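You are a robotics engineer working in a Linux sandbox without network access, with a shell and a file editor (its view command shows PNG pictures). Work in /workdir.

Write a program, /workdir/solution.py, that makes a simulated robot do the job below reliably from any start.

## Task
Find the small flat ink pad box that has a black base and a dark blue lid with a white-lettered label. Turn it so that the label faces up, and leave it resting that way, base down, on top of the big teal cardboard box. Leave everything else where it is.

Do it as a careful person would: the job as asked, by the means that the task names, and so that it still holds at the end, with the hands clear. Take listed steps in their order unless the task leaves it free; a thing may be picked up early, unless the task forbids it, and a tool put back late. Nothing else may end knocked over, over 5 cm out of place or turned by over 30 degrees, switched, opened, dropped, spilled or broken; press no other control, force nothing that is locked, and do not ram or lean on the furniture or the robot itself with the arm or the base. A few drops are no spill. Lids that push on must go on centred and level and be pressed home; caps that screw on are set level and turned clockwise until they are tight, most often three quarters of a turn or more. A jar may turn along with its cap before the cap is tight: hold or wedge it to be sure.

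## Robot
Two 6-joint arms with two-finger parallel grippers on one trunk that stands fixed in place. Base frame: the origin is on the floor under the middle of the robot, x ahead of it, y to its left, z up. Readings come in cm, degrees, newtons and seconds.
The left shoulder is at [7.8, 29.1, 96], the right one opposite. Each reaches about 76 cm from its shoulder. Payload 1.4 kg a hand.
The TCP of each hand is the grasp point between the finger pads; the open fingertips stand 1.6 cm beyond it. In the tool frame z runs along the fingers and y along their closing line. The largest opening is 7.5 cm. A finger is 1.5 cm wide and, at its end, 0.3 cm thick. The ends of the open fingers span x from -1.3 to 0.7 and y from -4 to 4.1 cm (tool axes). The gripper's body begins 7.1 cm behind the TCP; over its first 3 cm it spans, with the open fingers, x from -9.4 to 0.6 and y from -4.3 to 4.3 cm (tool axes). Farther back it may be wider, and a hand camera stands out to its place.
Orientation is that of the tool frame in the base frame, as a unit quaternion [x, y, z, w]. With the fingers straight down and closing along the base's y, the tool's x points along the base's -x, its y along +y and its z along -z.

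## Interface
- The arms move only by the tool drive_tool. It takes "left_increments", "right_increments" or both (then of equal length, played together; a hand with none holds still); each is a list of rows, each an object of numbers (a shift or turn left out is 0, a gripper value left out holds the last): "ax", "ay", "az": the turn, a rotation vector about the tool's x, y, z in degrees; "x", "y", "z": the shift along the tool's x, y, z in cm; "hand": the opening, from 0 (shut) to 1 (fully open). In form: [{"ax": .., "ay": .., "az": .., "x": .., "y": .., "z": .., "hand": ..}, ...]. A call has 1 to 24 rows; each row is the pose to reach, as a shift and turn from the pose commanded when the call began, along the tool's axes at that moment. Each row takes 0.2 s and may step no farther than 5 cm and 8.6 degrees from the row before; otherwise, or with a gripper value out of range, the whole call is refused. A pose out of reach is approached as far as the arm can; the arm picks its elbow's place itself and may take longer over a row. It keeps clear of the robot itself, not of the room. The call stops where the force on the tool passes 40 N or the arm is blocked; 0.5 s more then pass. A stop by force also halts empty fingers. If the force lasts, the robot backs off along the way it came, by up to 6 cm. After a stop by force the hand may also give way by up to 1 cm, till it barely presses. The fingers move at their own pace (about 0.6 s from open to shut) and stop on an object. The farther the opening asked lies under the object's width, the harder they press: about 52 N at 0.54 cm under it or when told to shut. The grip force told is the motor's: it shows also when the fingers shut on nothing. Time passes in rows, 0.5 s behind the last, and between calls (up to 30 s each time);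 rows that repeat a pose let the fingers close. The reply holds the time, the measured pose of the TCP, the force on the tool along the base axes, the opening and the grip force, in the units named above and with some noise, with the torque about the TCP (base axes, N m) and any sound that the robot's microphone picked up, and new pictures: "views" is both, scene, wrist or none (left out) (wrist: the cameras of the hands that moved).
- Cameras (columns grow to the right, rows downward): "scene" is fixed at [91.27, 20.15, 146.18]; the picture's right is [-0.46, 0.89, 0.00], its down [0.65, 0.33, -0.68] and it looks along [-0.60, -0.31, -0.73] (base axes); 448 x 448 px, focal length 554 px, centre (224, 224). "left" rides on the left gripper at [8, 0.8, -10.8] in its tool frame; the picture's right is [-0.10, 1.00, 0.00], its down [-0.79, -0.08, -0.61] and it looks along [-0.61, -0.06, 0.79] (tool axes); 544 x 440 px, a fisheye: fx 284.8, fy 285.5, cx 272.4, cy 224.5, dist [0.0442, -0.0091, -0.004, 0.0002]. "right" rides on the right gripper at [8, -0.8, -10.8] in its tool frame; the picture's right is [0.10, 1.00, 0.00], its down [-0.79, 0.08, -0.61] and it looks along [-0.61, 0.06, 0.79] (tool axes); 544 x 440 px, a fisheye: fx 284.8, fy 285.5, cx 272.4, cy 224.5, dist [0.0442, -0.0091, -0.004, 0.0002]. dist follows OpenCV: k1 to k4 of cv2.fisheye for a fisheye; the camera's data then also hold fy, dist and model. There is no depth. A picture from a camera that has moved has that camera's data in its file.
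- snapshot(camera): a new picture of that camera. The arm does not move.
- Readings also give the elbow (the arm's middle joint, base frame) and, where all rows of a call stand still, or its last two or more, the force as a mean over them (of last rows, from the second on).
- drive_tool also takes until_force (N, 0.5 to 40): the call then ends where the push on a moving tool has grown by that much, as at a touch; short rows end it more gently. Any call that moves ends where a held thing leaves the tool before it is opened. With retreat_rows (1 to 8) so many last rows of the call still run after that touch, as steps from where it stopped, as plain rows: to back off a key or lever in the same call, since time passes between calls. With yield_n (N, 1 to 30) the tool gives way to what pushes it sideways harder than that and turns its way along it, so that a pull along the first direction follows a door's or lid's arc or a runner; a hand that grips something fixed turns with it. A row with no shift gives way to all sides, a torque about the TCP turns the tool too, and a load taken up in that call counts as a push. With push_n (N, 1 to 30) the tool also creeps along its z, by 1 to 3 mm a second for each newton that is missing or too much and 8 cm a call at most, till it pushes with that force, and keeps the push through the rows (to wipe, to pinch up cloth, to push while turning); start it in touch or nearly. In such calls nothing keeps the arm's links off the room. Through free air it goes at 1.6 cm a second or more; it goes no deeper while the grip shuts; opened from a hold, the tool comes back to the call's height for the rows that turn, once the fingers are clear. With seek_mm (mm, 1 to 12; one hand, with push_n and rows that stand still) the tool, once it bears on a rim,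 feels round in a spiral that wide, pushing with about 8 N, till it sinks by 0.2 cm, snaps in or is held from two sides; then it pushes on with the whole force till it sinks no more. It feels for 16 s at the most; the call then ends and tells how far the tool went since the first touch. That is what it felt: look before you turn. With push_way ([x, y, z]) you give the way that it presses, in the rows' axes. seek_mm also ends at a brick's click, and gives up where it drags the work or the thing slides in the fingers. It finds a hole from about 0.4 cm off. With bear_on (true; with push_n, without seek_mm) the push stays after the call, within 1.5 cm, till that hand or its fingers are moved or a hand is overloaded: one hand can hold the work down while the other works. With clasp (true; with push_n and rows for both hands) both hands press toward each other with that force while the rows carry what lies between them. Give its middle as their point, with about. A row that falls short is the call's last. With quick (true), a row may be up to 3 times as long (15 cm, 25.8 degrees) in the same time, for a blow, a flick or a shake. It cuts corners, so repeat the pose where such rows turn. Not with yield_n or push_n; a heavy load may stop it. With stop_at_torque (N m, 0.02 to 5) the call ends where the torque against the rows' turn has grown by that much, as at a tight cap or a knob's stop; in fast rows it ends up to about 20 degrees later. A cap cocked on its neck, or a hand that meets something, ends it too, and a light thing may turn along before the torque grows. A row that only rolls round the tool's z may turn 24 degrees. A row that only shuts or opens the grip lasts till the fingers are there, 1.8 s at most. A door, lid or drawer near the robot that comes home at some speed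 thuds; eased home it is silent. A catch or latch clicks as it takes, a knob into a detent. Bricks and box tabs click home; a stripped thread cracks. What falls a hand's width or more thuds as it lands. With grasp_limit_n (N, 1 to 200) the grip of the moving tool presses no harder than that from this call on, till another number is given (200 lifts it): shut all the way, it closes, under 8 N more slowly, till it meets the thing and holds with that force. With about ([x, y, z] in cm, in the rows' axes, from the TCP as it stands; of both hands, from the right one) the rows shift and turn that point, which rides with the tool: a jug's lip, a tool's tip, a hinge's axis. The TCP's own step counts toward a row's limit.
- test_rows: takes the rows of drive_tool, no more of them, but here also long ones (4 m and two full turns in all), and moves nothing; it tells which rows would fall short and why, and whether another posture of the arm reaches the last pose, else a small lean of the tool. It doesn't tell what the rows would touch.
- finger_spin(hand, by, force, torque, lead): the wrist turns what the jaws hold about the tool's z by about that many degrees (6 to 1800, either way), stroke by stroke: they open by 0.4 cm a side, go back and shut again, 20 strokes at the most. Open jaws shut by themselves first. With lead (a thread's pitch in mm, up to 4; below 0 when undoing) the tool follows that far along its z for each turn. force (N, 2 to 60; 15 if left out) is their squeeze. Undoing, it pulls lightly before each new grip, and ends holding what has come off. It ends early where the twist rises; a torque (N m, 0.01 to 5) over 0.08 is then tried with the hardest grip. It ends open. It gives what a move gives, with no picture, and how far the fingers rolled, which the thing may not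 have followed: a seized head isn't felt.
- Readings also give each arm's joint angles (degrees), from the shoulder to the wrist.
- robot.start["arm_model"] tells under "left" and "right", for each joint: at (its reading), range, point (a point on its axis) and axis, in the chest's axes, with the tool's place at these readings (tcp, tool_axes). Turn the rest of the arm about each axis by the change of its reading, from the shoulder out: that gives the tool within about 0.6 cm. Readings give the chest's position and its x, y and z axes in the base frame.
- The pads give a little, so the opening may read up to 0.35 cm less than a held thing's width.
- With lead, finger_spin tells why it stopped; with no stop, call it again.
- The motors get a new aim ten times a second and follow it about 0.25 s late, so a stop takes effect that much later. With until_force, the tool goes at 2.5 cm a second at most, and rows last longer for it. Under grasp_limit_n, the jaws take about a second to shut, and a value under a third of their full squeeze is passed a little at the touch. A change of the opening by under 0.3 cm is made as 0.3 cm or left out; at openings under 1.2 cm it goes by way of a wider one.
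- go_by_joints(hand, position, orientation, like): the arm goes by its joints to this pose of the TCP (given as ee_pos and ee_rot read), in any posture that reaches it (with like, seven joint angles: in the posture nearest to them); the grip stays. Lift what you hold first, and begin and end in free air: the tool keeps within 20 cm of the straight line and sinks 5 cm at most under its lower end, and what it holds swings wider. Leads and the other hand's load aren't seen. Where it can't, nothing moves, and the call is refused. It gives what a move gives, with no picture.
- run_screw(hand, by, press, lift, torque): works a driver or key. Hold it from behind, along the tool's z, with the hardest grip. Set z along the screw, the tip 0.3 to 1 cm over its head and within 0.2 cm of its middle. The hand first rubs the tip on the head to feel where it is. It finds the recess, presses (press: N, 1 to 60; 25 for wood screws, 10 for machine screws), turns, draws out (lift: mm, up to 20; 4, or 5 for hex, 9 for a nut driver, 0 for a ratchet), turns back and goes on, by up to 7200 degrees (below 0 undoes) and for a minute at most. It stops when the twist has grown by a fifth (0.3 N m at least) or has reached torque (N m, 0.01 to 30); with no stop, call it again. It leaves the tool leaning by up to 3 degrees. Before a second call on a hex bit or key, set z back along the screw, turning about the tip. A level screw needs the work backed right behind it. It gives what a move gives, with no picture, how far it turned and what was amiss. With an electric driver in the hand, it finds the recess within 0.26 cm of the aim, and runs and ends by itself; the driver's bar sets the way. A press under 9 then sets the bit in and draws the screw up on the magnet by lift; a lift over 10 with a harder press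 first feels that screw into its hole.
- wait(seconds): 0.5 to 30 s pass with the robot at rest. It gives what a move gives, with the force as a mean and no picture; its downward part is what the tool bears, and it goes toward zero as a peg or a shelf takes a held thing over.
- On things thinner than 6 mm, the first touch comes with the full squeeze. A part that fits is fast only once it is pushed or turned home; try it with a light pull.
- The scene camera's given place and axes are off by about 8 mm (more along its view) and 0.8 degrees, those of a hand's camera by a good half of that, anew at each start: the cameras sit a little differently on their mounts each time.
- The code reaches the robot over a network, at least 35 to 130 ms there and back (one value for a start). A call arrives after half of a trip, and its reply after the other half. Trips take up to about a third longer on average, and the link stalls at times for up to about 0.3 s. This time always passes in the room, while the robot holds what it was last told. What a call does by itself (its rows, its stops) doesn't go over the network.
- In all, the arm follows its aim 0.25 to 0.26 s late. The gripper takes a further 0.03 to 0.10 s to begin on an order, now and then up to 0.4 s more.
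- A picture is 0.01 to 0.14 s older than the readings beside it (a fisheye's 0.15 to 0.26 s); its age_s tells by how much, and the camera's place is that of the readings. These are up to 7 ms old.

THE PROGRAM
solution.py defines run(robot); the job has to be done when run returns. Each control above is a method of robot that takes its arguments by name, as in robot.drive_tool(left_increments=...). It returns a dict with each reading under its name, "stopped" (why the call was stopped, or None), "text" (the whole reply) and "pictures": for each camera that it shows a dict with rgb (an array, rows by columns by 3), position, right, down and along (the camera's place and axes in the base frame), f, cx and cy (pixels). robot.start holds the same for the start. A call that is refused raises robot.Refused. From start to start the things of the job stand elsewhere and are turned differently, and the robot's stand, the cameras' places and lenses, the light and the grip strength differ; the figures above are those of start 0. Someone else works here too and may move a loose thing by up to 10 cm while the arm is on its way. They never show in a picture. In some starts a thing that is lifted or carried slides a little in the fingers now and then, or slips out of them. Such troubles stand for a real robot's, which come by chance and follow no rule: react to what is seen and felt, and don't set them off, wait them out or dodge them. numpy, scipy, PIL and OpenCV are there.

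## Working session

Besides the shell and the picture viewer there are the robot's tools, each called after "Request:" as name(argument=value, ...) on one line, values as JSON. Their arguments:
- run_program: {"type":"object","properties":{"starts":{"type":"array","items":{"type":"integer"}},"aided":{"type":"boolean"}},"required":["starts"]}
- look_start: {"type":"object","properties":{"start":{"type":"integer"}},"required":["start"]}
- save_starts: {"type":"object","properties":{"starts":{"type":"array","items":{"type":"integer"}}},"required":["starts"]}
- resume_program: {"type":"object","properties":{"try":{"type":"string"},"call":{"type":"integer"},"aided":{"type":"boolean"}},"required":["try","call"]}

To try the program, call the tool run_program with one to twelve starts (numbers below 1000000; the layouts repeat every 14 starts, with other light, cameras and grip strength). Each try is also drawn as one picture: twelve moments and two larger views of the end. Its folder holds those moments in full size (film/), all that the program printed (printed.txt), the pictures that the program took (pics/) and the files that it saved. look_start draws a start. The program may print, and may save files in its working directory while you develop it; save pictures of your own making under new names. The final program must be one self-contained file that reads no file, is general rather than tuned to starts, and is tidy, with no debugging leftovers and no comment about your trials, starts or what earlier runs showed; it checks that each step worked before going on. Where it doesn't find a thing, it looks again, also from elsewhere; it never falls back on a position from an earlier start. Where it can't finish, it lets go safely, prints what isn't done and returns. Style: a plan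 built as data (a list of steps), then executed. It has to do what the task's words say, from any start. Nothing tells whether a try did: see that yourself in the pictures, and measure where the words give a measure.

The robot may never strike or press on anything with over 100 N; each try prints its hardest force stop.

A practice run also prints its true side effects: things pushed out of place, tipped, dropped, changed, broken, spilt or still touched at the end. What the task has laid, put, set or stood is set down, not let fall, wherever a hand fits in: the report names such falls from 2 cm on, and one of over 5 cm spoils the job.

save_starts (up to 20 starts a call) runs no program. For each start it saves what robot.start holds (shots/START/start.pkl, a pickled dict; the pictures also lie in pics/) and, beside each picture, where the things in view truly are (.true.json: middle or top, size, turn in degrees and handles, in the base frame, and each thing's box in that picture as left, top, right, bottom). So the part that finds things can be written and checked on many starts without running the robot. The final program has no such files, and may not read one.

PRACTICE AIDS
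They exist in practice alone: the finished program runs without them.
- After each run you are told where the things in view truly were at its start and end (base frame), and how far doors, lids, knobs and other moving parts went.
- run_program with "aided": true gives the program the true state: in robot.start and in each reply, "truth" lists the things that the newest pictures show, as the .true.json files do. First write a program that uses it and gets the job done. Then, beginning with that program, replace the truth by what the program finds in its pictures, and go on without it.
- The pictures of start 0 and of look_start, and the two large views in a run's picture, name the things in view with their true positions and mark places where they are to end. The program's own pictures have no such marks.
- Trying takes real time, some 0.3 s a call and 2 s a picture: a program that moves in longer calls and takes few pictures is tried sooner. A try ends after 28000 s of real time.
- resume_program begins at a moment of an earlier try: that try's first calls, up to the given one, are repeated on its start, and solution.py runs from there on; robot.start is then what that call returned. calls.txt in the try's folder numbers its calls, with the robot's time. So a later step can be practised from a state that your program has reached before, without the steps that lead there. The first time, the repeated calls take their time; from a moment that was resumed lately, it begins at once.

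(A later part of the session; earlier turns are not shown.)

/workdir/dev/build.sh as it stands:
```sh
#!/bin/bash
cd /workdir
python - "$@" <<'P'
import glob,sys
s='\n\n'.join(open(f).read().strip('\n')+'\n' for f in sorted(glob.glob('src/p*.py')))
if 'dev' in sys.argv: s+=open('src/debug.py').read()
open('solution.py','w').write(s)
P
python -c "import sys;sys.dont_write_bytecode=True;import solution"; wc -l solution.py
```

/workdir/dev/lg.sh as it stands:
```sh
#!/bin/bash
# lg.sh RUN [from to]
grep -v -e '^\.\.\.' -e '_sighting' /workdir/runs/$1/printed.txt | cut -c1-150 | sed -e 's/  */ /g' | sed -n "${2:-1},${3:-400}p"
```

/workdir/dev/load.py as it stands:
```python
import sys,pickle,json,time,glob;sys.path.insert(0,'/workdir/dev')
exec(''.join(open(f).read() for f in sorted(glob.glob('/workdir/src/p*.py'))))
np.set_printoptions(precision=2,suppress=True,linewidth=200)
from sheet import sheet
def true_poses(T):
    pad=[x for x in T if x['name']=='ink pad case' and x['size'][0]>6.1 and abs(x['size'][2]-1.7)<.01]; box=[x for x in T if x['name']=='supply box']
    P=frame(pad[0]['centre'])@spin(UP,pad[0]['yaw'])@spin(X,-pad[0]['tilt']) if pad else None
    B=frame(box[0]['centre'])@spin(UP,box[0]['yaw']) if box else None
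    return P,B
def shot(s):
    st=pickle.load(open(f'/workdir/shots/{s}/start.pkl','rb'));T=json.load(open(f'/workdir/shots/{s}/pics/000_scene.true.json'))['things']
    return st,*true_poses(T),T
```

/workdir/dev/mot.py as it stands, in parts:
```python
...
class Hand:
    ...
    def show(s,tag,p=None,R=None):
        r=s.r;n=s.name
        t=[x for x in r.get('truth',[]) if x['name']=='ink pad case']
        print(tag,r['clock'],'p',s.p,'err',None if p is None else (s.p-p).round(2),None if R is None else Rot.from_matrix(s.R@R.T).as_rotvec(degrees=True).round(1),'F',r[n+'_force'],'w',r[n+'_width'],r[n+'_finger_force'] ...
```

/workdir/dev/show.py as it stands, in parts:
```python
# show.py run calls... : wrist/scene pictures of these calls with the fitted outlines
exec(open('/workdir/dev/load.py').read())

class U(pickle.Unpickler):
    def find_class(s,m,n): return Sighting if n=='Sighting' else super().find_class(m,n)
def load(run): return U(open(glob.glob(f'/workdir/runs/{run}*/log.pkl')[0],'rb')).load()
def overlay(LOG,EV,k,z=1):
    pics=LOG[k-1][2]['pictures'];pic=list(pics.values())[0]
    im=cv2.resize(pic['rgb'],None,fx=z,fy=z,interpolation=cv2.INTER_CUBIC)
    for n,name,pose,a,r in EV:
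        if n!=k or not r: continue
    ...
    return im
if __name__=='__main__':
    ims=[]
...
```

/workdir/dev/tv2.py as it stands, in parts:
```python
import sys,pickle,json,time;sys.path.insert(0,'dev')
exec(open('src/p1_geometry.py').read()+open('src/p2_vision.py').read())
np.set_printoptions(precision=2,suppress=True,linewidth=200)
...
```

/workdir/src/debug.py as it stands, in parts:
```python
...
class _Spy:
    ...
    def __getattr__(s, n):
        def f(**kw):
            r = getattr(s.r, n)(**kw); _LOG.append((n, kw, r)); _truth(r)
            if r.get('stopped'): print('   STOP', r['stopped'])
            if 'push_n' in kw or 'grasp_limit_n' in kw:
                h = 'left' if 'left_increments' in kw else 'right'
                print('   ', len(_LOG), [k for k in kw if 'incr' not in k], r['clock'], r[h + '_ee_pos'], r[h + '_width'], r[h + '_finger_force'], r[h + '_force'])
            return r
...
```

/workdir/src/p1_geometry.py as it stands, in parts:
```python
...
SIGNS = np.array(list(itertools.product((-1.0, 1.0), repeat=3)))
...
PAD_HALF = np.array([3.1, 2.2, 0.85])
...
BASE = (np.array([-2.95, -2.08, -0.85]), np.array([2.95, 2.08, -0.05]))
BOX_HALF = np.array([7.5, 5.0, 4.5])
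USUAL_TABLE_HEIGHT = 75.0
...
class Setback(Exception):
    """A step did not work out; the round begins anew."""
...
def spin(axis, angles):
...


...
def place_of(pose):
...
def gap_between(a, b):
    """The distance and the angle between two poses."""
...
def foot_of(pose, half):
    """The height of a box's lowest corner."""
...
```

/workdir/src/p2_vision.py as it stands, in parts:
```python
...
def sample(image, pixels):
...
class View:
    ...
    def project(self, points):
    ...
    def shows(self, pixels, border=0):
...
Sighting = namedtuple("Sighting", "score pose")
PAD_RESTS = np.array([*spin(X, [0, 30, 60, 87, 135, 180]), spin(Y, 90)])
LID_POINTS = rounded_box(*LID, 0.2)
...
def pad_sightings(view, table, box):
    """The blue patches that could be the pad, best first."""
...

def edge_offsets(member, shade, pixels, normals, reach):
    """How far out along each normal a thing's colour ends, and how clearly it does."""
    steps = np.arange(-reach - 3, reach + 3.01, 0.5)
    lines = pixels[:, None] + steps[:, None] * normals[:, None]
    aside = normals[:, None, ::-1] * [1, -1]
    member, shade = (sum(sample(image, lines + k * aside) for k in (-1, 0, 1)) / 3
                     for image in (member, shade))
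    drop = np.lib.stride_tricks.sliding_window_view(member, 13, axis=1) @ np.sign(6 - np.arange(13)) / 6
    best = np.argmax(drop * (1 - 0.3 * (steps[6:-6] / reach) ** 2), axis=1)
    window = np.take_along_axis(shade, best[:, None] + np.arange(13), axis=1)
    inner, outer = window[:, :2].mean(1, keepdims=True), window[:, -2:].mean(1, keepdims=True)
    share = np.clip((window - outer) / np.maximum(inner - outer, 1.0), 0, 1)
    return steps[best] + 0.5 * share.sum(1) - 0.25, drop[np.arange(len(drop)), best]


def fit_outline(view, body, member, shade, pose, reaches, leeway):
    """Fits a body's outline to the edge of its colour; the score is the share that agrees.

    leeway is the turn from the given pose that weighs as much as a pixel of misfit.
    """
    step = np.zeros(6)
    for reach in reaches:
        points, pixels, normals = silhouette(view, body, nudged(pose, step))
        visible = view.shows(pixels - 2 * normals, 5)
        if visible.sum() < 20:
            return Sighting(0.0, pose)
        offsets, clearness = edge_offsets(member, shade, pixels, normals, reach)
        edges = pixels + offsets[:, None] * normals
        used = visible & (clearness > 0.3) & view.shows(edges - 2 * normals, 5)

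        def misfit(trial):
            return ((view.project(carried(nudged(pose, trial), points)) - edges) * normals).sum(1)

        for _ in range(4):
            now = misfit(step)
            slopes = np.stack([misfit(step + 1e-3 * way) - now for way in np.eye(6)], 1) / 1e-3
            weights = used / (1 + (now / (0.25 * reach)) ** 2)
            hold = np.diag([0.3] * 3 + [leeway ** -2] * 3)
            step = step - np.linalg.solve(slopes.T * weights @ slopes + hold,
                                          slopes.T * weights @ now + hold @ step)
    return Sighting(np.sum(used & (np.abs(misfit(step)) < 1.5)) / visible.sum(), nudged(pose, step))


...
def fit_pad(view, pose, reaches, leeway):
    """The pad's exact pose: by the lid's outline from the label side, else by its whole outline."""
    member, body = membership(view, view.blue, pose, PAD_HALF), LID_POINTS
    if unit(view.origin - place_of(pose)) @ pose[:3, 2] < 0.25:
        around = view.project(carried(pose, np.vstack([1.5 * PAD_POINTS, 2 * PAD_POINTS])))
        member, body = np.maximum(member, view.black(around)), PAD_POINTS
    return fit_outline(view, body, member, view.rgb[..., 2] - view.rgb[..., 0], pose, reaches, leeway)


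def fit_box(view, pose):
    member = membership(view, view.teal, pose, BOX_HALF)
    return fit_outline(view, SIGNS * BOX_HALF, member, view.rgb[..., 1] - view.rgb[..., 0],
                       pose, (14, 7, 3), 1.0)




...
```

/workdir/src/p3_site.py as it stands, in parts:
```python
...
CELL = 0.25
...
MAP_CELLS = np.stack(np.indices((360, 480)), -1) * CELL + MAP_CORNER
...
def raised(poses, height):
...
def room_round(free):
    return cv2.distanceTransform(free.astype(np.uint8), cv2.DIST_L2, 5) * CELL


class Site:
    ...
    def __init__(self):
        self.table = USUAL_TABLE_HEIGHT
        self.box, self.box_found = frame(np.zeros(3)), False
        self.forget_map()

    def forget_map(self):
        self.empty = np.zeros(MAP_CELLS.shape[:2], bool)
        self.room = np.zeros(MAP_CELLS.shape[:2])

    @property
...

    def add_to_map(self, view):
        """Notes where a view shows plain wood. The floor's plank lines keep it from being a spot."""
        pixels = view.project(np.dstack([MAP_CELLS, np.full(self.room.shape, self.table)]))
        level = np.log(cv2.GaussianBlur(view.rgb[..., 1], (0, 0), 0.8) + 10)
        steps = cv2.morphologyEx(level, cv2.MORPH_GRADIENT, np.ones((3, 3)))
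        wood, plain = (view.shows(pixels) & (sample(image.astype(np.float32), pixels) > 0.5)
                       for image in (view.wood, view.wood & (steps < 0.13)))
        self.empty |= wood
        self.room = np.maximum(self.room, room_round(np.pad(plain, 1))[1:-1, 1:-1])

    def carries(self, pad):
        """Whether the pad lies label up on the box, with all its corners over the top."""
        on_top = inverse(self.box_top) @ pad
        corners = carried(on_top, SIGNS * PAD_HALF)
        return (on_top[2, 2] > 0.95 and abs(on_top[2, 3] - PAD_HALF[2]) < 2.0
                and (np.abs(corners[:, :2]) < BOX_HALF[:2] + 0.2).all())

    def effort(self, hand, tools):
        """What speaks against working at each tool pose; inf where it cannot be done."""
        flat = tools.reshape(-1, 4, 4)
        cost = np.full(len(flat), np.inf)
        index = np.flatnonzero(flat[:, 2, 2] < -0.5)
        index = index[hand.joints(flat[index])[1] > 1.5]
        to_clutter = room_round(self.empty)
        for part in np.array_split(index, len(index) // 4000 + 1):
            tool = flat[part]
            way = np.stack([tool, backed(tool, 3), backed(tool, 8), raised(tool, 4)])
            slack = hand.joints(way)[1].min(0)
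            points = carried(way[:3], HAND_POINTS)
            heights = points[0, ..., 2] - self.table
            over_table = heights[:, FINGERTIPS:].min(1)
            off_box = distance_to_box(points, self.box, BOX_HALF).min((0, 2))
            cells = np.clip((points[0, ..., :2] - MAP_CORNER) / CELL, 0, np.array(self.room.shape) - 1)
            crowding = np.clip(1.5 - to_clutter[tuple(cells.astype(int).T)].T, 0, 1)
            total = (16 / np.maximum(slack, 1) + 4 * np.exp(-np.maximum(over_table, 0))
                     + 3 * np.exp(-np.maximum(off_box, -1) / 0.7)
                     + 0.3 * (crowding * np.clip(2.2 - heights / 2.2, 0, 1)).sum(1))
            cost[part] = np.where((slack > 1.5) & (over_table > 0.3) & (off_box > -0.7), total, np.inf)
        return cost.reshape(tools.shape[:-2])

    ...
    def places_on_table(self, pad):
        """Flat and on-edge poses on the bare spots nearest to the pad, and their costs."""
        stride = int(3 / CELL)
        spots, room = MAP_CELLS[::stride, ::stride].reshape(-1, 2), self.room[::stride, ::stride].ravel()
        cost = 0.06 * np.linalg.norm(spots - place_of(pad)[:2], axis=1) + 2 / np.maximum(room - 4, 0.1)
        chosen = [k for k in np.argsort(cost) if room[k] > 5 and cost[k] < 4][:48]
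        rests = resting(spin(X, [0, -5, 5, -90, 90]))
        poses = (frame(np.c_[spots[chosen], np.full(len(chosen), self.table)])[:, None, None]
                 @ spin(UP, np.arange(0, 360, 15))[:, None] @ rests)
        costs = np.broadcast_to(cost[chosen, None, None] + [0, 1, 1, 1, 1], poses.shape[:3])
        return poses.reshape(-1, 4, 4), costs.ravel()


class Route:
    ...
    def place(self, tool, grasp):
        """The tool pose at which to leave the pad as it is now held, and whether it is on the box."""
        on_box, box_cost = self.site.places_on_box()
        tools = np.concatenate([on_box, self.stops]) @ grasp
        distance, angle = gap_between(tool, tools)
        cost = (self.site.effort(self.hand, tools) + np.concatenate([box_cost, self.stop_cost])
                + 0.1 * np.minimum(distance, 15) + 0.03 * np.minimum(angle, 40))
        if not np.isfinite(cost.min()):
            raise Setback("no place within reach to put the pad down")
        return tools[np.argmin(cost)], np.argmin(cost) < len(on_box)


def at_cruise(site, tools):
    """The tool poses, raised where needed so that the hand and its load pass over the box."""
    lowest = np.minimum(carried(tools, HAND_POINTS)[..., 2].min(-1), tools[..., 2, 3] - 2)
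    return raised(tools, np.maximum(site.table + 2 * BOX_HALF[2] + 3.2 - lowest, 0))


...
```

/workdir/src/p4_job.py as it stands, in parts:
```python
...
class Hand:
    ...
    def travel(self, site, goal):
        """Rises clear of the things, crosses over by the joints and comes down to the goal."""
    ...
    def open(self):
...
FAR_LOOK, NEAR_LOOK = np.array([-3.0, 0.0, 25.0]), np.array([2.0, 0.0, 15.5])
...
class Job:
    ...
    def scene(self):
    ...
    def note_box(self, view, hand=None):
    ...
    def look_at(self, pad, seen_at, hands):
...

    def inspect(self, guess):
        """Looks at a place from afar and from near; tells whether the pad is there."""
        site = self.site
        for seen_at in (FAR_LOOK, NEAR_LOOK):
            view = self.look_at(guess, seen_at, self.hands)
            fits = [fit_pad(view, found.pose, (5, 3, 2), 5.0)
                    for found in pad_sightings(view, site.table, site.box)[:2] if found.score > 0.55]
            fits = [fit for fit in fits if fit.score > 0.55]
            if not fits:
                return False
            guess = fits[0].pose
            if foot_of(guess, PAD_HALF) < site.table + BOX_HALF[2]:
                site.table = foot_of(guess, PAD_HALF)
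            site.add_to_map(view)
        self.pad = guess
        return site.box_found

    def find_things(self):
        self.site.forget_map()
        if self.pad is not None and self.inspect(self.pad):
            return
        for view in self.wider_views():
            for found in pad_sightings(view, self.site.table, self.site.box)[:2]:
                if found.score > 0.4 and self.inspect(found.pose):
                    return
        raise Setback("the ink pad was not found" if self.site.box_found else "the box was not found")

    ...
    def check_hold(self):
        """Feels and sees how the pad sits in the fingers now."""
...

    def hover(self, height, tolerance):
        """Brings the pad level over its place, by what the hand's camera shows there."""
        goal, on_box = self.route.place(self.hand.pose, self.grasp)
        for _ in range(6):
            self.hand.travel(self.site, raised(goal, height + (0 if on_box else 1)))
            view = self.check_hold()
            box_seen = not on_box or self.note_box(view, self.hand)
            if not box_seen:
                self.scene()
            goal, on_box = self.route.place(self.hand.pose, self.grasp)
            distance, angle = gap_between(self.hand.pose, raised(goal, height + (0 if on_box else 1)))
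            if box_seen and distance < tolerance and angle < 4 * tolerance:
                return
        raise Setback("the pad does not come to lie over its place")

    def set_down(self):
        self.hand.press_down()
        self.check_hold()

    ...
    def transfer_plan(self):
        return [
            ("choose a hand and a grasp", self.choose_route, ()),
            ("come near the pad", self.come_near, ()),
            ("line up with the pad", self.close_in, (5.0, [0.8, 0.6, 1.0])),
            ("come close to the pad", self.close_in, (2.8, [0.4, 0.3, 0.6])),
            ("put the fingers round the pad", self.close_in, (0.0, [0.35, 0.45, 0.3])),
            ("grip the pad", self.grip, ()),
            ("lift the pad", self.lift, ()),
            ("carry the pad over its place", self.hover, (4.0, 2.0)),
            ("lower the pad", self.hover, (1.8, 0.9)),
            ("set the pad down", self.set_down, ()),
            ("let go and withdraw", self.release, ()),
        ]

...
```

```bash
cd /workdir && python - <<'E'
s=open('src/p2_vision.py').read()
a=s.index('def edge_offsets');b=s.index('def fit_outline')
s=s[:a]+'''def edge_offsets(view, member, pixels, normals, reach):
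    """How far out along each normal a thing's colour ends, and how clearly it does."""
    steps = np.arange(-reach - 3, reach + 3.01, 0.5)
    lines = pixels[:, None] + steps[:, None] * normals[:, None]
    aside = normals[:, None, ::-1] * [1, -1]
    member, rgb = (sum(sample(image, lines + k * aside) for k in (-1, 0, 1)) / 3
                   for image in (member, view.rgb))
    drop = np.lib.stride_tricks.sliding_window_view(member, 13, axis=1) @ np.sign(6 - np.arange(13)) / 6
    best = np.argmax(drop * (1 - 0.3 * (steps[6:-6] / reach) ** 2), axis=1)
    window = rgb[np.arange(len(best))[:, None], best[:, None] + np.arange(13)]
    window = window - GREYOUT * window.mean(2, keepdims=True)
    outer = window[:, -2:].mean(1, keepdims=True)
    change = window[:, :2].mean(1, keepdims=True) - outer
    share = np.clip(((window - outer) * change).sum(2) / ((change ** 2).sum(2) + 1), 0, 1)
    return steps[best] + 0.5 * share.sum(1) - 0.25, drop[np.arange(len(drop)), best]


'''+s[b:]
s=s.replace('def fit_outline(view, body, member, shade, pose','def fit_outline(view, body, member, pose').replace('edge_offsets(member, shade, pixels, normals, reach)','edge_offsets(view, member, pixels, normals, reach)')
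s=s.replace('fit_outline(view, body, member, view.rgb[..., 2] - view.rgb[..., 0], pose, reaches, leeway)','fit_outline(view, body, member, pose, reaches, leeway)')
s=s.replace('''fit_outline(view, SIGNS * BOX_HALF, member, view.rgb[..., 1] - view.rgb[..., 0],
                       pose, (14, 7, 3), 1.0)''','fit_outline(view, SIGNS * BOX_HALF, member, pose, (14, 7, 3), 1.0)')
s=s.replace('PAD_RESTS = np.array([*spin(X, [0, 30, 60, 87, 135, 180]), spin(Y, 90)])','GREYOUT = 1.0\nPAD_RESTS = np.array([*spin(X, [0, 30, 60, EDGE_TILT, 135, 180]), spin(Y, 83)])')
open('src/p2_vision.py','w').write(s)
s=open('src/p1_geometry.py').read()
s=s.replace('BOX_HALF = np','EDGE_TILT = 83.0  # The lid is wider than the base, so on an edge the pad leans back.\nBOX_HALF = np')
open('src/p1_geometry.py','w').write(s)
s=open('src/p3_site.py').read()
s=s.replace('spin(X, [0, -5, 5, -90, 90])','spin(X, [0, -5, 5, -EDGE_TILT, EDGE_TILT])').replace('+ 3.2 - lowest','+ 4.0 - lowest')
s=s.replace('''+ 0.1 * np.minimum(distance, 15) + 0.03 * np.minimum(angle, 40))''','''+ np.minimum(0.7 * distance + 0.06 * angle, 3.5) + 0.004 * angle)''')
open('src/p3_site.py','w').write(s)
s=open('src/p4_job.py').read()
a=s.index('    def inspect(');b=s.index('    def find_things')
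s=s[:a]+'''    def pads_in(self, view):
        return [found.pose for found in pad_sightings(view, self.site.table, self.site.box)[:2]
                if found.score > 0.45]

    def inspect(self, guess):
        """Looks over a place, and closely at what could be the pad; tells whether it is there."""
        site = self.site
        overview = self.look_at(guess, FAR_LOOK, self.hands)
        for rough in self.pads_in(overview):
            view = self.look_at(rough, NEAR_LOOK, self.hands)
            for pose in self.pads_in(view):
                fit = fit_pad(view, pose, (6, 4, 3, 2), 5.0)
                if fit.score > 0.75 and np.linalg.norm(place_of(fit.pose - rough)) < 10:
                    self.pad = fit.pose
                    if abs(foot_of(self.pad, PAD_HALF) - site.table) < 4:
                        site.table = foot_of(self.pad, PAD_HALF)
                    site.map_from([overview, view])
                    return site.box_found
        return False

'''+s[b:]
s=s.replace('''        self.site.forget_map()
''','')
s=s.replace('''            for found in pad_sightings(view, self.site.table, self.site.box)[:2]:
                if found.score > 0.4 and self.inspect(found.pose):
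                    return
''','''            if any(self.inspect(guess) for guess in self.pads_in(view)):
                return
''')
a=s.index('    def hover(');b=s.index('    def set_down')
s=s[:a]+'''    def hover(self, height, tolerance):
        """Brings the pad level over its place, by what the hand's camera shows there."""
        goal, on_box = self.route.place(raised(self.hand.pose, -height), self.grasp)
        for _ in range(6):
            self.hand.travel(self.site, raised(goal, height))
            view = self.check_hold()
            box_seen = not on_box or self.note_box(view, self.hand)
            if not box_seen:
                self.scene()
            goal, on_box = self.route.place(raised(self.hand.pose, -height), self.grasp)
            distance, angle = gap_between(self.hand.pose, raised(goal, height))
            if box_seen and distance < tolerance and angle < 4 * tolerance:
                return
        raise Setback("the pad does not come to lie over its place")

'''+s[b:]
s=s.replace('self.hover, (1.8, 0.9)','self.hover, (2.0, 1.0)').replace('self.hover, (4.0, 2.0)','self.hover, (4.5, 2.0)')
open('src/p4_job.py','w').write(s)
s=open('src/p3_site.py').read()
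s=s.replace('''        self.forget_map()

    def forget_map(self):
        self.empty = np.zeros(MAP_CELLS.shape[:2], bool)
        self.room = np.zeros(MAP_CELLS.shape[:2])
''','''        self.to_clutter = self.room = None
''')
a=s.index('    def add_to_map');b=s.index('    def carries')
s=s[:a]+'''    def map_from(self, views):
        """Maps how far each cell is from any thing, and how much plain wood lies round it.

        The floor is wood too, but its plank lines keep it from being plain.
        """
        cells = np.dstack([MAP_CELLS, np.full(MAP_CELLS.shape[:2], self.table)])
        empty, rooms = False, []
        for view in views:
            pixels = view.project(cells)
            level = np.log(cv2.GaussianBlur(view.rgb[..., 1], (0, 0), 0.8) + 10)
            steps = cv2.morphologyEx(level, cv2.MORPH_GRADIENT, np.ones((3, 3)))
            wood, plain = (view.shows(pixels) & (sample(image.astype(np.float32), pixels) > 0.5)
                           for image in (view.wood, view.wood & (steps < 0.13)))
            empty |= wood
            rooms.append(room_round(plain))
        self.to_clutter, self.room = room_round(empty), np.max(rooms, 0)

'''+s[b:]
s=s.replace('''        to_clutter = room_round(self.empty)
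''','').replace('1.5 - to_clutter[','1.5 - self.to_clutter[')
s=s.replace('cv2.distanceTransform(free.astype(np.uint8), cv2.DIST_L2, 5) * CELL','cv2.distanceTransform(np.pad(free, 1).astype(np.uint8), cv2.DIST_L2, 5)[1:-1, 1:-1] * CELL')
open('src/p3_site.py','w').write(s)
E
dev/build.sh dev
```

```text
1166 solution.py
```

Request:
run_program(starts=[2,4,10,12], aided=true)

```text
start 2: the program ran to its end; ended at 73 s after 35 calls; force stops 0; side effects: none; picture: runs/009_start2/film.png
truly, at the start (base frame, cm): ink pad case middle [65.4, 9.6, 77.2], turned 45.0 degrees; supply box middle [47.4, -7.7, 79.5], turned -107.0 degrees; kraft gift box middle [46.0, -33.2, 76.5], turned -135.0 degrees; filled resin mould middle [55.9, -24.7, 75.8], turned -135.0 degrees; filled resin mould middle [62.2, -18.4, 75.8], turned -135.0 degrees; wooden plaque middle [37.5, -42.4, 75.6], turned -135.0 degrees; clip box middle [67.9, 7.1, 76.7], turned 45.0 degrees; ink pad case middle [67.8, 16.9, 75.8], turned -45.0 degrees; separated paint bottle middle [45.6, -45.6, 80.0], turned -135.0 degrees
truly, at the end (base frame, cm): ink pad case middle [47.4, -7.9, 84.8], turned 157.0 degrees; supply box middle [47.4, -7.7, 79.5], turned -107.0 degrees; gift box lid middle [30.1, -52.0, 76.0], turned -135.0 degrees; wooden plaque middle [37.5, -42.4, 75.6], turned -135.0 degrees; separated paint bottle middle [45.6, -45.6, 80.0], turned -135.0 degrees; badge front middle [20.5, -60.1, 75.4], turned -135.0 degrees; kraft gift box middle [46.0, -33.2, 76.5], turned -135.0 degrees; wooden rosette middle [35.4, -58.0, 75.4], turned -135.0 degrees; badge front middle [24.8, -64.3, 75.4], turned -135.0 degrees; separated paint bottle middle [52.3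, -45.2, 80.0], turned -135.0 degrees; badge back middle [14.9, -65.8, 75.3], turned -135.0 degrees; badge front middle [29.0, -68.6, 75.4], turned -135.0 degrees; badge back middle [19.1, -70.0, 75.3], turned -135.0 degrees; glue gun trigger middle [48.0, -67.8, 84.2], slid to -0.0 (shut 0.0, open 1.4)
truly, parts that move: glue gun trigger slides from 0 (shut) to 14 (open) mm: -0 at the start, -0 to -0 on the way, -0 at the end
............................................................................................................................................................................................................................................................................................................................................................................................................................................................................................................................................................................................................................................................................................................................................................................................................................................................................................................................................................................................................................................................................................................................................................................................................................................................................................................................................................................................................................................................................................................................................................................................................................................................................................................................................................................................................................................................................................................................................................................................................................................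.................................................................................................................................................................................................................................................................................................................................................................................................................................................................................................................................
calls 35 clock [73.4]

start 4: the program ran to its end; ended at 78 s after 33 calls; force stops 0; side effects: none; picture: runs/009_start4/film.png
truly, at the start (base frame, cm): ink pad case middle [65.4, 9.6, 77.2], turned 45.0 degrees; supply box middle [57.6, -3.9, 79.5], turned 53.0 degrees; kraft gift box middle [46.0, -33.2, 76.5], turned -135.0 degrees; filled resin mould middle [55.9, -24.7, 75.8], turned -135.0 degrees; wooden plaque middle [37.5, -42.4, 75.6], turned -135.0 degrees; filled resin mould middle [62.2, -18.4, 75.8], turned -135.0 degrees; separated paint bottle middle [45.6, -45.6, 80.0], turned -135.0 degrees; separated paint bottle middle [52.3, -45.2, 80.0], turned -135.0 degrees
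truly, at the end (base frame, cm): ink pad case middle [57.1, -4.9, 84.8], turned -67.0 degrees; supply box middle [57.4, -3.4, 79.5], turned 54.0 degrees; gift box lid middle [30.1, -52.0, 76.0], turned -135.0 degrees; wooden plaque middle [37.5, -42.4, 75.6], turned -135.0 degrees; separated paint bottle middle [45.6, -45.6, 80.0], turned -135.0 degrees; kraft gift box middle [46.0, -33.2, 76.5], turned -135.0 degrees; badge front middle [20.5, -60.1, 75.4], turned -135.0 degrees; wooden rosette middle [35.4, -58.0, 75.4], turned -135.0 degrees; separated paint bottle middle [52.3, -45.2, 80.0], turned -135.0 degrees; badge front middle [24.8, -64.3, 75.4], turned -135.0 degrees; badge back middle [14.9, -65.8, 75.3], turned -135.0 degrees; badge front middle [29.0, -68.6, 75.4], turned -135.0 degrees; badge back middle [19.1, -70.0, 75.3], turned -135.0 degrees; filled resin mould middle [55.9, -24.7, 75.8], turned -135.0 degrees; glue gun base power switch middle [45.1, -64.9, 76.6], turned to -7.0 degrees (shut -7.0, open 7.0)
truly, parts that move: glue gun trigger slides from 0 (shut) to 14 (open) mm: -0 at the start, -0 to -0 on the way, -0 at the end; resin lamp power switch turns from -7 (shut) to 7 (open) degrees: -7 at the start, -7 to -7 on the way, -7 at the end; glue gun base power switch turns from -7 (shut) to 7 (open) degrees: -7 at the start, -7 to -7 on the way, -7 at the end
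................................................................................................................................................................................................................................................................................................................................................................................................................................................................................................................................................................................................................................................................................................................................................................................................................................................................................................................................................................................................................................................................................................................................................................................................................................................................................................................................................................................................................................................................................................................................................................................................................................................................................................................................................................................................................................................................................................................................................................................................................................................................................................................................................................................................................................................................................................................................................................................................................................................................................................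.............................................................................
calls 33 clock [78.0]

start 10: the program ran to its end; ended at 95 s after 48 calls; force stops 0; side effects: none; picture: runs/009_start10/film.png
truly, at the start (base frame, cm): ink pad case middle [61.8, 6.1, 77.2], turned 45.0 degrees; supply box middle [50.5, -1.8, 79.5], turned -86.0 degrees; filled resin mould middle [52.3, -28.3, 75.8], turned -135.0 degrees; kraft gift box middle [42.4, -36.8, 76.5], turned -135.0 degrees; filled resin mould middle [58.7, -21.9, 75.8], turned -135.0 degrees; wooden plaque middle [34.0, -45.9, 75.6], turned -135.0 degrees; clip box middle [64.3, 3.6, 76.7], turned 45.0 degrees; separated paint bottle middle [42.1, -49.1, 80.0], turned -135.0 degrees; separated paint bottle middle [48.8, -48.8, 80.0], turned -135.0 degrees
truly, at the end (base frame, cm): ink pad case middle [50.3, -2.8, 84.8], turned 175.0 degrees; supply box middle [50.3, -3.5, 79.5], turned -90.0 degrees; wooden plaque middle [34.0, -45.9, 75.6], turned -135.0 degrees; gift box lid middle [26.5, -55.5, 76.0], turned -135.0 degrees; separated paint bottle middle [42.1, -49.1, 80.0], turned -135.0 degrees; kraft gift box middle [42.4, -36.8, 76.5], turned -135.0 degrees; separated paint bottle middle [48.8, -48.8, 80.0], turned -135.0 degrees; wooden rosette middle [31.8, -61.5, 75.4], turned -135.0 degrees; badge front middle [17.0, -63.6, 75.4], turned -135.0 degrees; filled resin mould middle [52.3, -28.3, 75.8], turned -135.0 degrees; badge front middle [21.2, -67.9, 75.4], turned -135.0 degrees; badge back middle [11.3, -69.3, 75.3], turned -135.0 degrees
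................................................................................................................................................................................................................................................................................................................................................................................................................................................................................................................................................................................................................................................................................................................................................................................................................................................................................................................................................................................................................................................................................................................................................................................................................................................................................................................................................................................................................................................................................................................................................................................................................................................................................................................................................................................................................................................................................................................................................................................................................................................................................................................................................................................................................................................................................................................................................................................................................................................................................................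.............................................................................
calls 48 clock [95.4]

start 12: the program ran to its end; ended at 74 s after 35 calls; force stops 0; side effects: none; picture: runs/009_start12/film.png
truly, at the start (base frame, cm): ink pad case middle [65.4, 2.5, 77.2], turned 45.0 degrees; supply box middle [49.6, -15.0, 79.5], turned 143.0 degrees; kraft gift box middle [46.0, -40.3, 76.5], turned -135.0 degrees; filled resin mould middle [55.9, -31.8, 75.8], turned -135.0 degrees; filled resin mould middle [62.2, -25.4, 75.8], turned -135.0 degrees; wooden plaque middle [37.5, -49.5, 75.6], turned -135.0 degrees; separated paint bottle middle [45.6, -52.7, 80.0], turned -135.0 degrees
truly, at the end (base frame, cm): ink pad case middle [47.2, -14.1, 84.8], turned 168.0 degrees; supply box middle [49.5, -15.0, 79.5], turned 142.0 degrees; wooden plaque middle [37.5, -49.5, 75.6], turned -135.0 degrees; kraft gift box middle [46.0, -40.3, 76.5], turned -135.0 degrees; gift box lid middle [30.1, -59.0, 76.0], turned -135.0 degrees; separated paint bottle middle [45.6, -52.7, 80.0], turned -135.0 degrees; separated paint bottle middle [52.3, -52.3, 80.0], turned -135.0 degrees; badge front middle [20.5, -67.2, 75.4], turned -135.0 degrees; wooden rosette middle [35.4, -65.0, 75.4], turned -135.0 degrees; filled resin mould middle [55.9, -31.8, 75.8], turned -135.0 degrees; badge front middle [24.8, -71.4, 75.4], turned -135.0 degrees
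................................................................................................................................................................................................................................................................................................................................................................................................................................................................................................................................................................................................................................................................................................................................................................................................................................................................................................................................................................................................................................................................................................................................................................................................................................................................................................................................................................................................................................................................................................................................................................................................................................................................................................................................................................................................................................................................................................................................................................................................................................................................................................................................................................................................................................................................................................................................................................................................................................................................................................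.............................................................................
calls 35 clock [73.8]
```

```bash
cd /workdir && dev/lg.sh 009_start10 1 62; echo; dev/lg.sh 009_start4 1 40 | grep -v slide
```

```text
find the box and the pad
 4 fit_box 0.63 [50.8 -2.1 78.3] tilt 0.9 yaw 88 | true [50.5, -1.8, 79.5] 0 94
 6 fit_box 1.00 [50.5 -1.2 78.8] tilt 2.2 yaw 91 | true [50.5, -1.8, 79.5] 0 94
 6 fit_pad 1.00 [62.3 5.6 76.8] tilt 82.9 yaw 43 | true [61.8, 6.1, 77.2] 83 45
choose a hand and a grasp
 route left sag [-1.9 1.7 -0. ] cost 14.2 slant 32 span 6.2 stops 5760 table 74.5 1.3s
come near the pad
 8 fit_pad 1.00 [62.2 5.7 77.1] tilt 85.9 yaw 42 | true [61.8, 6.1, 77.2] 83 45
line up with the pad
 slide [ 1.16 -0.06 2.71] miss [ 0.77 -0.14 -0.11] 0.8 19.9
 10 fit_pad 1.00 [62.2 5.6 77.2] tilt 85.8 yaw 42 | true [61.8, 6.1, 77.2] 83 45
 slide [-0.92 0.05 0.1 ] miss [-0.01 0.16 0.08] 0.3 21.7
 12 fit_pad 1.00 [62.1 5.5 77.2] tilt 85.6 yaw 42 | true [61.8, 6.1, 77.2] 83 45
come close to the pad
 slide [-0.05 -0.3 2.18] miss [-0.48 0.18 -0.19] 0.9 23.9
 14 fit_pad 1.00 [62.2 5.5 77.2] tilt 85.5 yaw 42 | true [61.8, 6.1, 77.2] 83 45
 slide [ 0.46 -0.11 0.17] miss [-0.08 0.06 0.01] 0.4 25.7
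 16 fit_pad 1.00 [62.2 5.5 77.2] tilt 85.2 yaw 42 | true [61.8, 6.1, 77.2] 83 45
put the fingers round the pad
 slide [ 0.04 -0.04 2.82] miss [-0.89 0.13 -0.2 ] 0.9 28.2
 18 fit_pad 1.00 [62.3 5.5 77.2] tilt 84.9 yaw 42 | true [61.8, 6.1, 77.2] 83 45
 slide [ 0.89 -0.07 0.28] miss [-0.8 0.05 -0.12] 1.2 30.0
 20 fit_pad 1.00 [62.3 5.5 77.1] tilt 84.4 yaw 41 | true [61.8, 6.1, 77.2] 83 45
 slide [ 0.84 -0.03 0.13] miss [-0.73 0.09 -0.08] 1.2 31.8
 22 fit_pad 1.00 [62.3 5.6 77.1] tilt 83.9 yaw 41 | true [61.8, 6.1, 77.2] 83 45
 slide [ 0.78 -0.05 0.09] miss [-0.49 0.1 -0.06] 0.8 33.7
 24 fit_pad 1.00 [62.2 5.6 77.1] tilt 83.6 yaw 41 | true [61.8, 6.1, 77.2] 83 45
 slide [ 0.48 -0.14 0.03] miss [-0.33 0.22 -0.01] 0.7 35.5
 26 fit_pad 0.98 [62.3 5.6 77.1] tilt 83.3 yaw 41 | true [61.8, 6.1, 77.2] 83 45
grip the pad
 27 ['grasp_limit_n'] 38.3 [61.36, 6.63, 76.91] 6.12 27.8 [-0.4, 1.2, 4.4]
lift the pad
 slide [-1.16 0.02 -3.95] miss [ 2.99 -0.89 1.21] 4.1 40.1
 29 fit_pad 0.83 [59.8 7.4 77.3] tilt 78.7 yaw 43 | true [58.9, 7.7, 77.3] 79 44
carry the pad over its place
 place True [50.3 -1.6 84.6] tilt 0.0 yaw 175 on box [0. 0. 0.9] slack 7.8 gap 19.1 142 grasp [ 0.13 -0.45 1.63] slant 32
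 32 fit_pad 0.99 [50.5 -1.3 90.3] tilt 1.1 yaw 174 | true [50.7, -0.7, 90.3] 5 178
 32 fit_box 0.83 [50. -4.5 79.6] tilt 2.1 yaw 86 | true [50.4, -3.5, 79.5] 0 90
 place True [50.1 -2.9 84.9] tilt 0.0 yaw 170 on box [ 1.2 -0. 0.9] slack 11.0 gap 1.9 5 grasp [-0.07 -0.35 1.15] slant 32
lower the pad
 place True [50.1 -2.9 84.9] tilt 0.0 yaw 170 on box [ 1.2 -0. 0.9] slack 11.0 gap 3.8 5 grasp [-0.07 -0.35 1.15] slant 32
 slide [-0.45 0.3 3.77] miss [ 0.19 -0.06 -0.26] 1.0 52.9
 34 fit_pad 1.00 [50.1 -2.9 87.1] tilt 1.8 yaw 172 | true [50.4, -2.4, 87.1] 2 175
 34 fit_box 0.99 [50.1 -4.1 79.5] tilt 1.1 yaw 87 | true [50.4, -3.5, 79.5] 0 90
 place True [50.1 -2.8 84.8] tilt 0.0 yaw 171 on box [ 1.2 -0. 0.8] slack 11.3 gap 0.3 2 grasp [-0.03 -0.35 1.24] slant 32
set the pad down
 35 ['push_n', 'push_way'] 57.3 [50.24, -3.62, 86.17] 6.12 27.3 [0.3, 0.1, 3.4]
 36 fit_pad 1.00 [50.4 -3.3 84.9] tilt 2.7 yaw 171 | true [50.7, -2.8, 85.0] 3 175
let go and withdraw
 slide [ 1.62 -0.18 -5.52] miss [-1.14 0.71 2.06] 2.7 61.7
find the box and the pad
 41 fit_box 0.81 [49.7 -3.2 78.3] tilt 1.6 yaw 86 | true [50.3, -3.5, 79.5] 0 90
 47 fit_box 0.75 [51.1 -2.3 79.2] tilt 5.4 yaw 90 | true [50.3, -3.5, 79.5] 0 90
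 47 fit_pad 1.00 [49.7 -2. 84.3] tilt 4.7 yaw 174 | true [50.3, -2.8, 84.8] 0 175
draw the hands clear
Done: the ink pad lies label up on the teal box.
calls 48 clock [95.4]

find the box and the pad
 4 fit_box 1.00 [58.4 -4.5 78.8] tilt 0.6 yaw 54 | true [57.6, -3.9, 79.5] 0 53
 6 fit_box 1.00 [58.3 -4.7 79.3] tilt 0.3 yaw 54 | true [57.6, -3.9, 79.5] 0 53
 6 fit_pad 1.00 [66. 9. 76.8] tilt 82.7 yaw 46 | true [65.4, 9.6, 77.2] 83 45
choose a hand and a grasp
 route left sag [-0.3 0.1 0. ] cost 15.5 slant 40 span 6.2 stops 5760 table 74.5 1.5s
come near the pad
 8 fit_pad 1.00 [65.9 9.1 76.9] tilt 82.9 yaw 46 | true [65.4, 9.6, 77.2] 83 45
line up with the pad
 10 fit_pad 1.00 [65.8 8.9 77. ] tilt 83.1 yaw 46 | true [65.4, 9.6, 77.2] 83 45
come close to the pad
 12 fit_pad 1.00 [65.7 8.9 77. ] tilt 83.3 yaw 46 | true [65.4, 9.6, 77.2] 83 45
put the fingers round the pad
 14 fit_pad 1.00 [65.7 8.9 77.1] tilt 83.1 yaw 46 | true [65.4, 9.6, 77.2] 83 45
grip the pad
 15 ['grasp_limit_n'] 30.0 [65.1, 9.63, 77.37] 6.13 27.0 [-7.4, 2.1, 0.0]
lift the pad
 17 fit_pad 1.00 [64. 10.2 79.3] tilt 82.4 yaw 47 | true [63.6, 10.6, 79.3] 82 45
carry the pad over its place
 place True [59. -3.7 85.1] tilt 10.0 yaw 114 on box [1.2 0. 1.4] slack 2.3 gap 18.8 125 grasp [-0.07 0.15 0.92] slant 40
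 20 fit_pad 1.00 [58.9 -3.3 91. ] tilt 11.0 yaw 114 | true [58.9, -3.1, 90.6] 10 114
 20 fit_box 0.79 [57.8 -4.2 79.7] tilt 0.3 yaw 54 | true [57.6, -3.9, 79.5] 0 53
 place True [57.8 -4.1 85.6] tilt 10.0 yaw 114 on box [0. 0. 1.4] slack 3.1 gap 1.6 1 grasp [-0.06 0.15 0.72] slant 40
lower the pad
 place True [57.1 -5.1 85.6] tilt 10.0 yaw 114 on box [-1.2 0. 1.4] slack 4.5 gap 4.2 1 grasp [-0.06 0.15 0.72] slant 40
 22 fit_pad 1.00 [57.1 -5.2 87.8] tilt 10.2 yaw 114 | true [57.1, -4.9, 87.3] 8 114
 22 fit_box 0.95 [57.7 -4.1 79.8] tilt 0.4 yaw 54 | true [57.6, -3.9, 79.5] 0 53
 place True [57. -5. 85.7] tilt 10.0 yaw 114 on box [-1.2 -0. 1.4] slack 4.7 gap 0.1 1 grasp [-0.07 0.15 0.7 ] slant 41
set the pad down
 23 ['push_n', 'push_way'] 48.6 [57.27, -5.33, 86.64] 6.13 26.6 [3.2, -4.5, 3.7]
 24 fit_pad 1.00 [57.5 -5.3 85.9] tilt 10.5 yaw 114 | true [57.4, -5.2, 85.6] 10 114
let go and withdraw
find the box and the pad
 30 fit_box 0.98 [57.2 -4. 77.3] tilt 1.9 yaw 55 | true [57.4, -3.4, 79.5] 0 54
 32 fit_box 0.95 [58. -3.6 78.2] tilt 0.8 yaw 55 | true [57.4, -3.4, 79.5] 0 54
```

```bash
cd /workdir && python - <<'E'
exec(open('dev/show.py').read().replace("__name__=='__main__'","False"))
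for run,rng in (('009_start10',range(7,33)),('009_start4',range(22,30))):
    st,LOG,EV=load(run)
    for k in rng:
        n,kw,r=LOG[k-1]
        b=[(x['centre'],x['yaw']) for x in r.get('truth',[]) if x['name']=='supply box']
        if 'left_force' in r: print(k,len(kw.get('left_increments',[])),r['left_ee_pos'],r['left_force'],r['left_wrist_torque'],b if r.get('pictures') else '')
E
python dev/show.py 009_start10:4 6 18 26 29 47
```

```text
7 11 [57.69, 10.76, 82.95] [-0.4, -0.5, 1.7] [0.05, 0.07, 0.05] 
8 1 [57.69, 10.77, 82.94] [-0.5, -1.4, 1.4] [0.03, 0.07, 0.06] [([50.5, -1.8, 79.5], -86.0)]
9 5 [58.19, 9.91, 79.85] [-5.1, 2.1, 2.1] [0.06, 0.04, 0.01] 
10 1 [58.2, 9.91, 79.86] [-3.7, 1.1, 3.0] [0.07, 0.04, 0.02] [([50.5, -1.8, 79.5], -86.0)]
11 2 [58.82, 9.53, 80.5] [-3.6, 1.2, 0.7] [0.01, -0.06, -0.02] 
12 1 [58.83, 9.53, 80.49] [-4.2, 2.0, 0.4] [-0.01, -0.02, 0.0] [([50.5, -1.8, 79.5], -86.0)]
13 4 [60.03, 8.04, 79.73] [-4.1, 2.2, 1.5] [-0.1, -0.02, -0.07] 
14 1 [60.03, 8.03, 79.73] [-4.2, 2.9, 0.8] [-0.08, -0.09, -0.06] [([50.4, -2.2, 79.5], -87.0)]
15 2 [59.94, 8.06, 79.32] [-2.9, 1.2, 0.4] [-0.07, 0.01, 0.0] 
16 1 [59.93, 8.05, 79.3] [-4.3, 1.6, 2.1] [-0.07, -0.05, -0.02] [([50.3, -2.2, 79.5], -86.0)]
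17 5 [61.76, 6.18, 78.41] [-9.6, 4.3, 6.2] [-0.08, 0.11, -0.09] 
18 1 [61.76, 6.18, 78.43] [-5.4, 2.3, 2.0] [-0.04, 0.03, -0.02] [([50.7, -3.3, 79.5], -91.0)]
19 2 [61.8, 6.12, 78.26] [-8.1, 2.4, 3.9] [-0.01, 0.0, 0.03] 
20 1 [61.81, 6.12, 78.27] [-4.7, 2.6, 5.4] [-0.15, 0.18, -0.06] [([50.7, -3.3, 79.5], -91.0)]
21 2 [61.83, 6.18, 78.15] [-5.9, 1.9, 6.1] [-0.18, 0.15, -0.02] 
22 1 [61.84, 6.17, 78.17] [-4.3, 2.5, 5.4] [-0.18, 0.22, -0.11] [([50.7, -3.4, 79.5], -91.0)]
23 2 [61.77, 6.32, 77.92] [-1.7, 1.6, 5.5] [-0.19, 0.26, -0.12] 
24 1 [61.76, 6.32, 77.9] [-3.6, 2.2, 5.9] [-0.21, 0.19, -0.04] [([50.8, -3.4, 79.5], -91.0)]
25 2 [61.77, 6.43, 77.77] [-1.5, 2.0, 5.5] [-0.27, 0.25, -0.14] 
26 1 [61.77, 6.43, 77.76] [-2.0, 1.9, 5.2] [-0.26, 0.22, -0.09] [([50.8, -3.4, 79.5], -91.0)]
27 3 [61.36, 6.63, 76.91] [-0.4, 1.2, 4.4] [-0.09, 0.17, -0.01] 
28 6 [58.54, 8.52, 77.22] [7.2, -2.7, -2.7] [0.01, -0.02, 0.09] 
29 1 [58.55, 8.55, 77.2] [5.3, -2.4, -1.8] [-0.05, -0.08, 0.06] [([50.4, -3.5, 79.5], -90.0)]
30 24 [51.57, 2.08, 91.85] [-8.1, 3.4, -1.5] [0.05, -0.11, 0.01] 
31 16 [50.4, -1.64, 91.46] [-6.2, 2.3, -1.7] [0.03, -0.05, -0.03] 
32 1 [50.4, -1.65, 91.46] [-5.7, 2.5, -0.7] [0.04, -0.09, 0.01] [([50.4, -3.5, 79.5], -90.0)]
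22 1 [56.94, -5.16, 88.46] [-1.9, 2.6, 0.6] [0.01, 0.08, -0.07] [([57.6, -3.9, 79.5], 53.0)]
23 14 [57.27, -5.33, 86.64] [3.2, -4.5, 3.7] [0.11, 0.17, -0.03] 
24 1 [57.28, -5.32, 86.62] [0.4, 0.0, 4.0] [0.1, 0.15, -0.07] [([57.7, -3.9, 79.5], 53.0)]
25 3 [57.48, -5.58, 86.78] [2.0, -4.4, 2.8] [0.08, 0.14, 0.0] 
26 8 [55.34, -5.34, 88.81] [0.0, -0.5, -2.3] [0.04, -0.08, 0.02] 
27 24 [39.88, 34.02, 101.81] [0.6, -1.2, -1.1] [0.09, -0.02, -0.06] 
28 15 [22.28, 36.29, 102.83] [2.1, 1.1, 0.6] [0.06, -0.04, -0.03] 
29 0 [22.26, 36.3, 102.82] [2.0, 0.4, 2.2] [0.07, 0.03, -0.01] 
```

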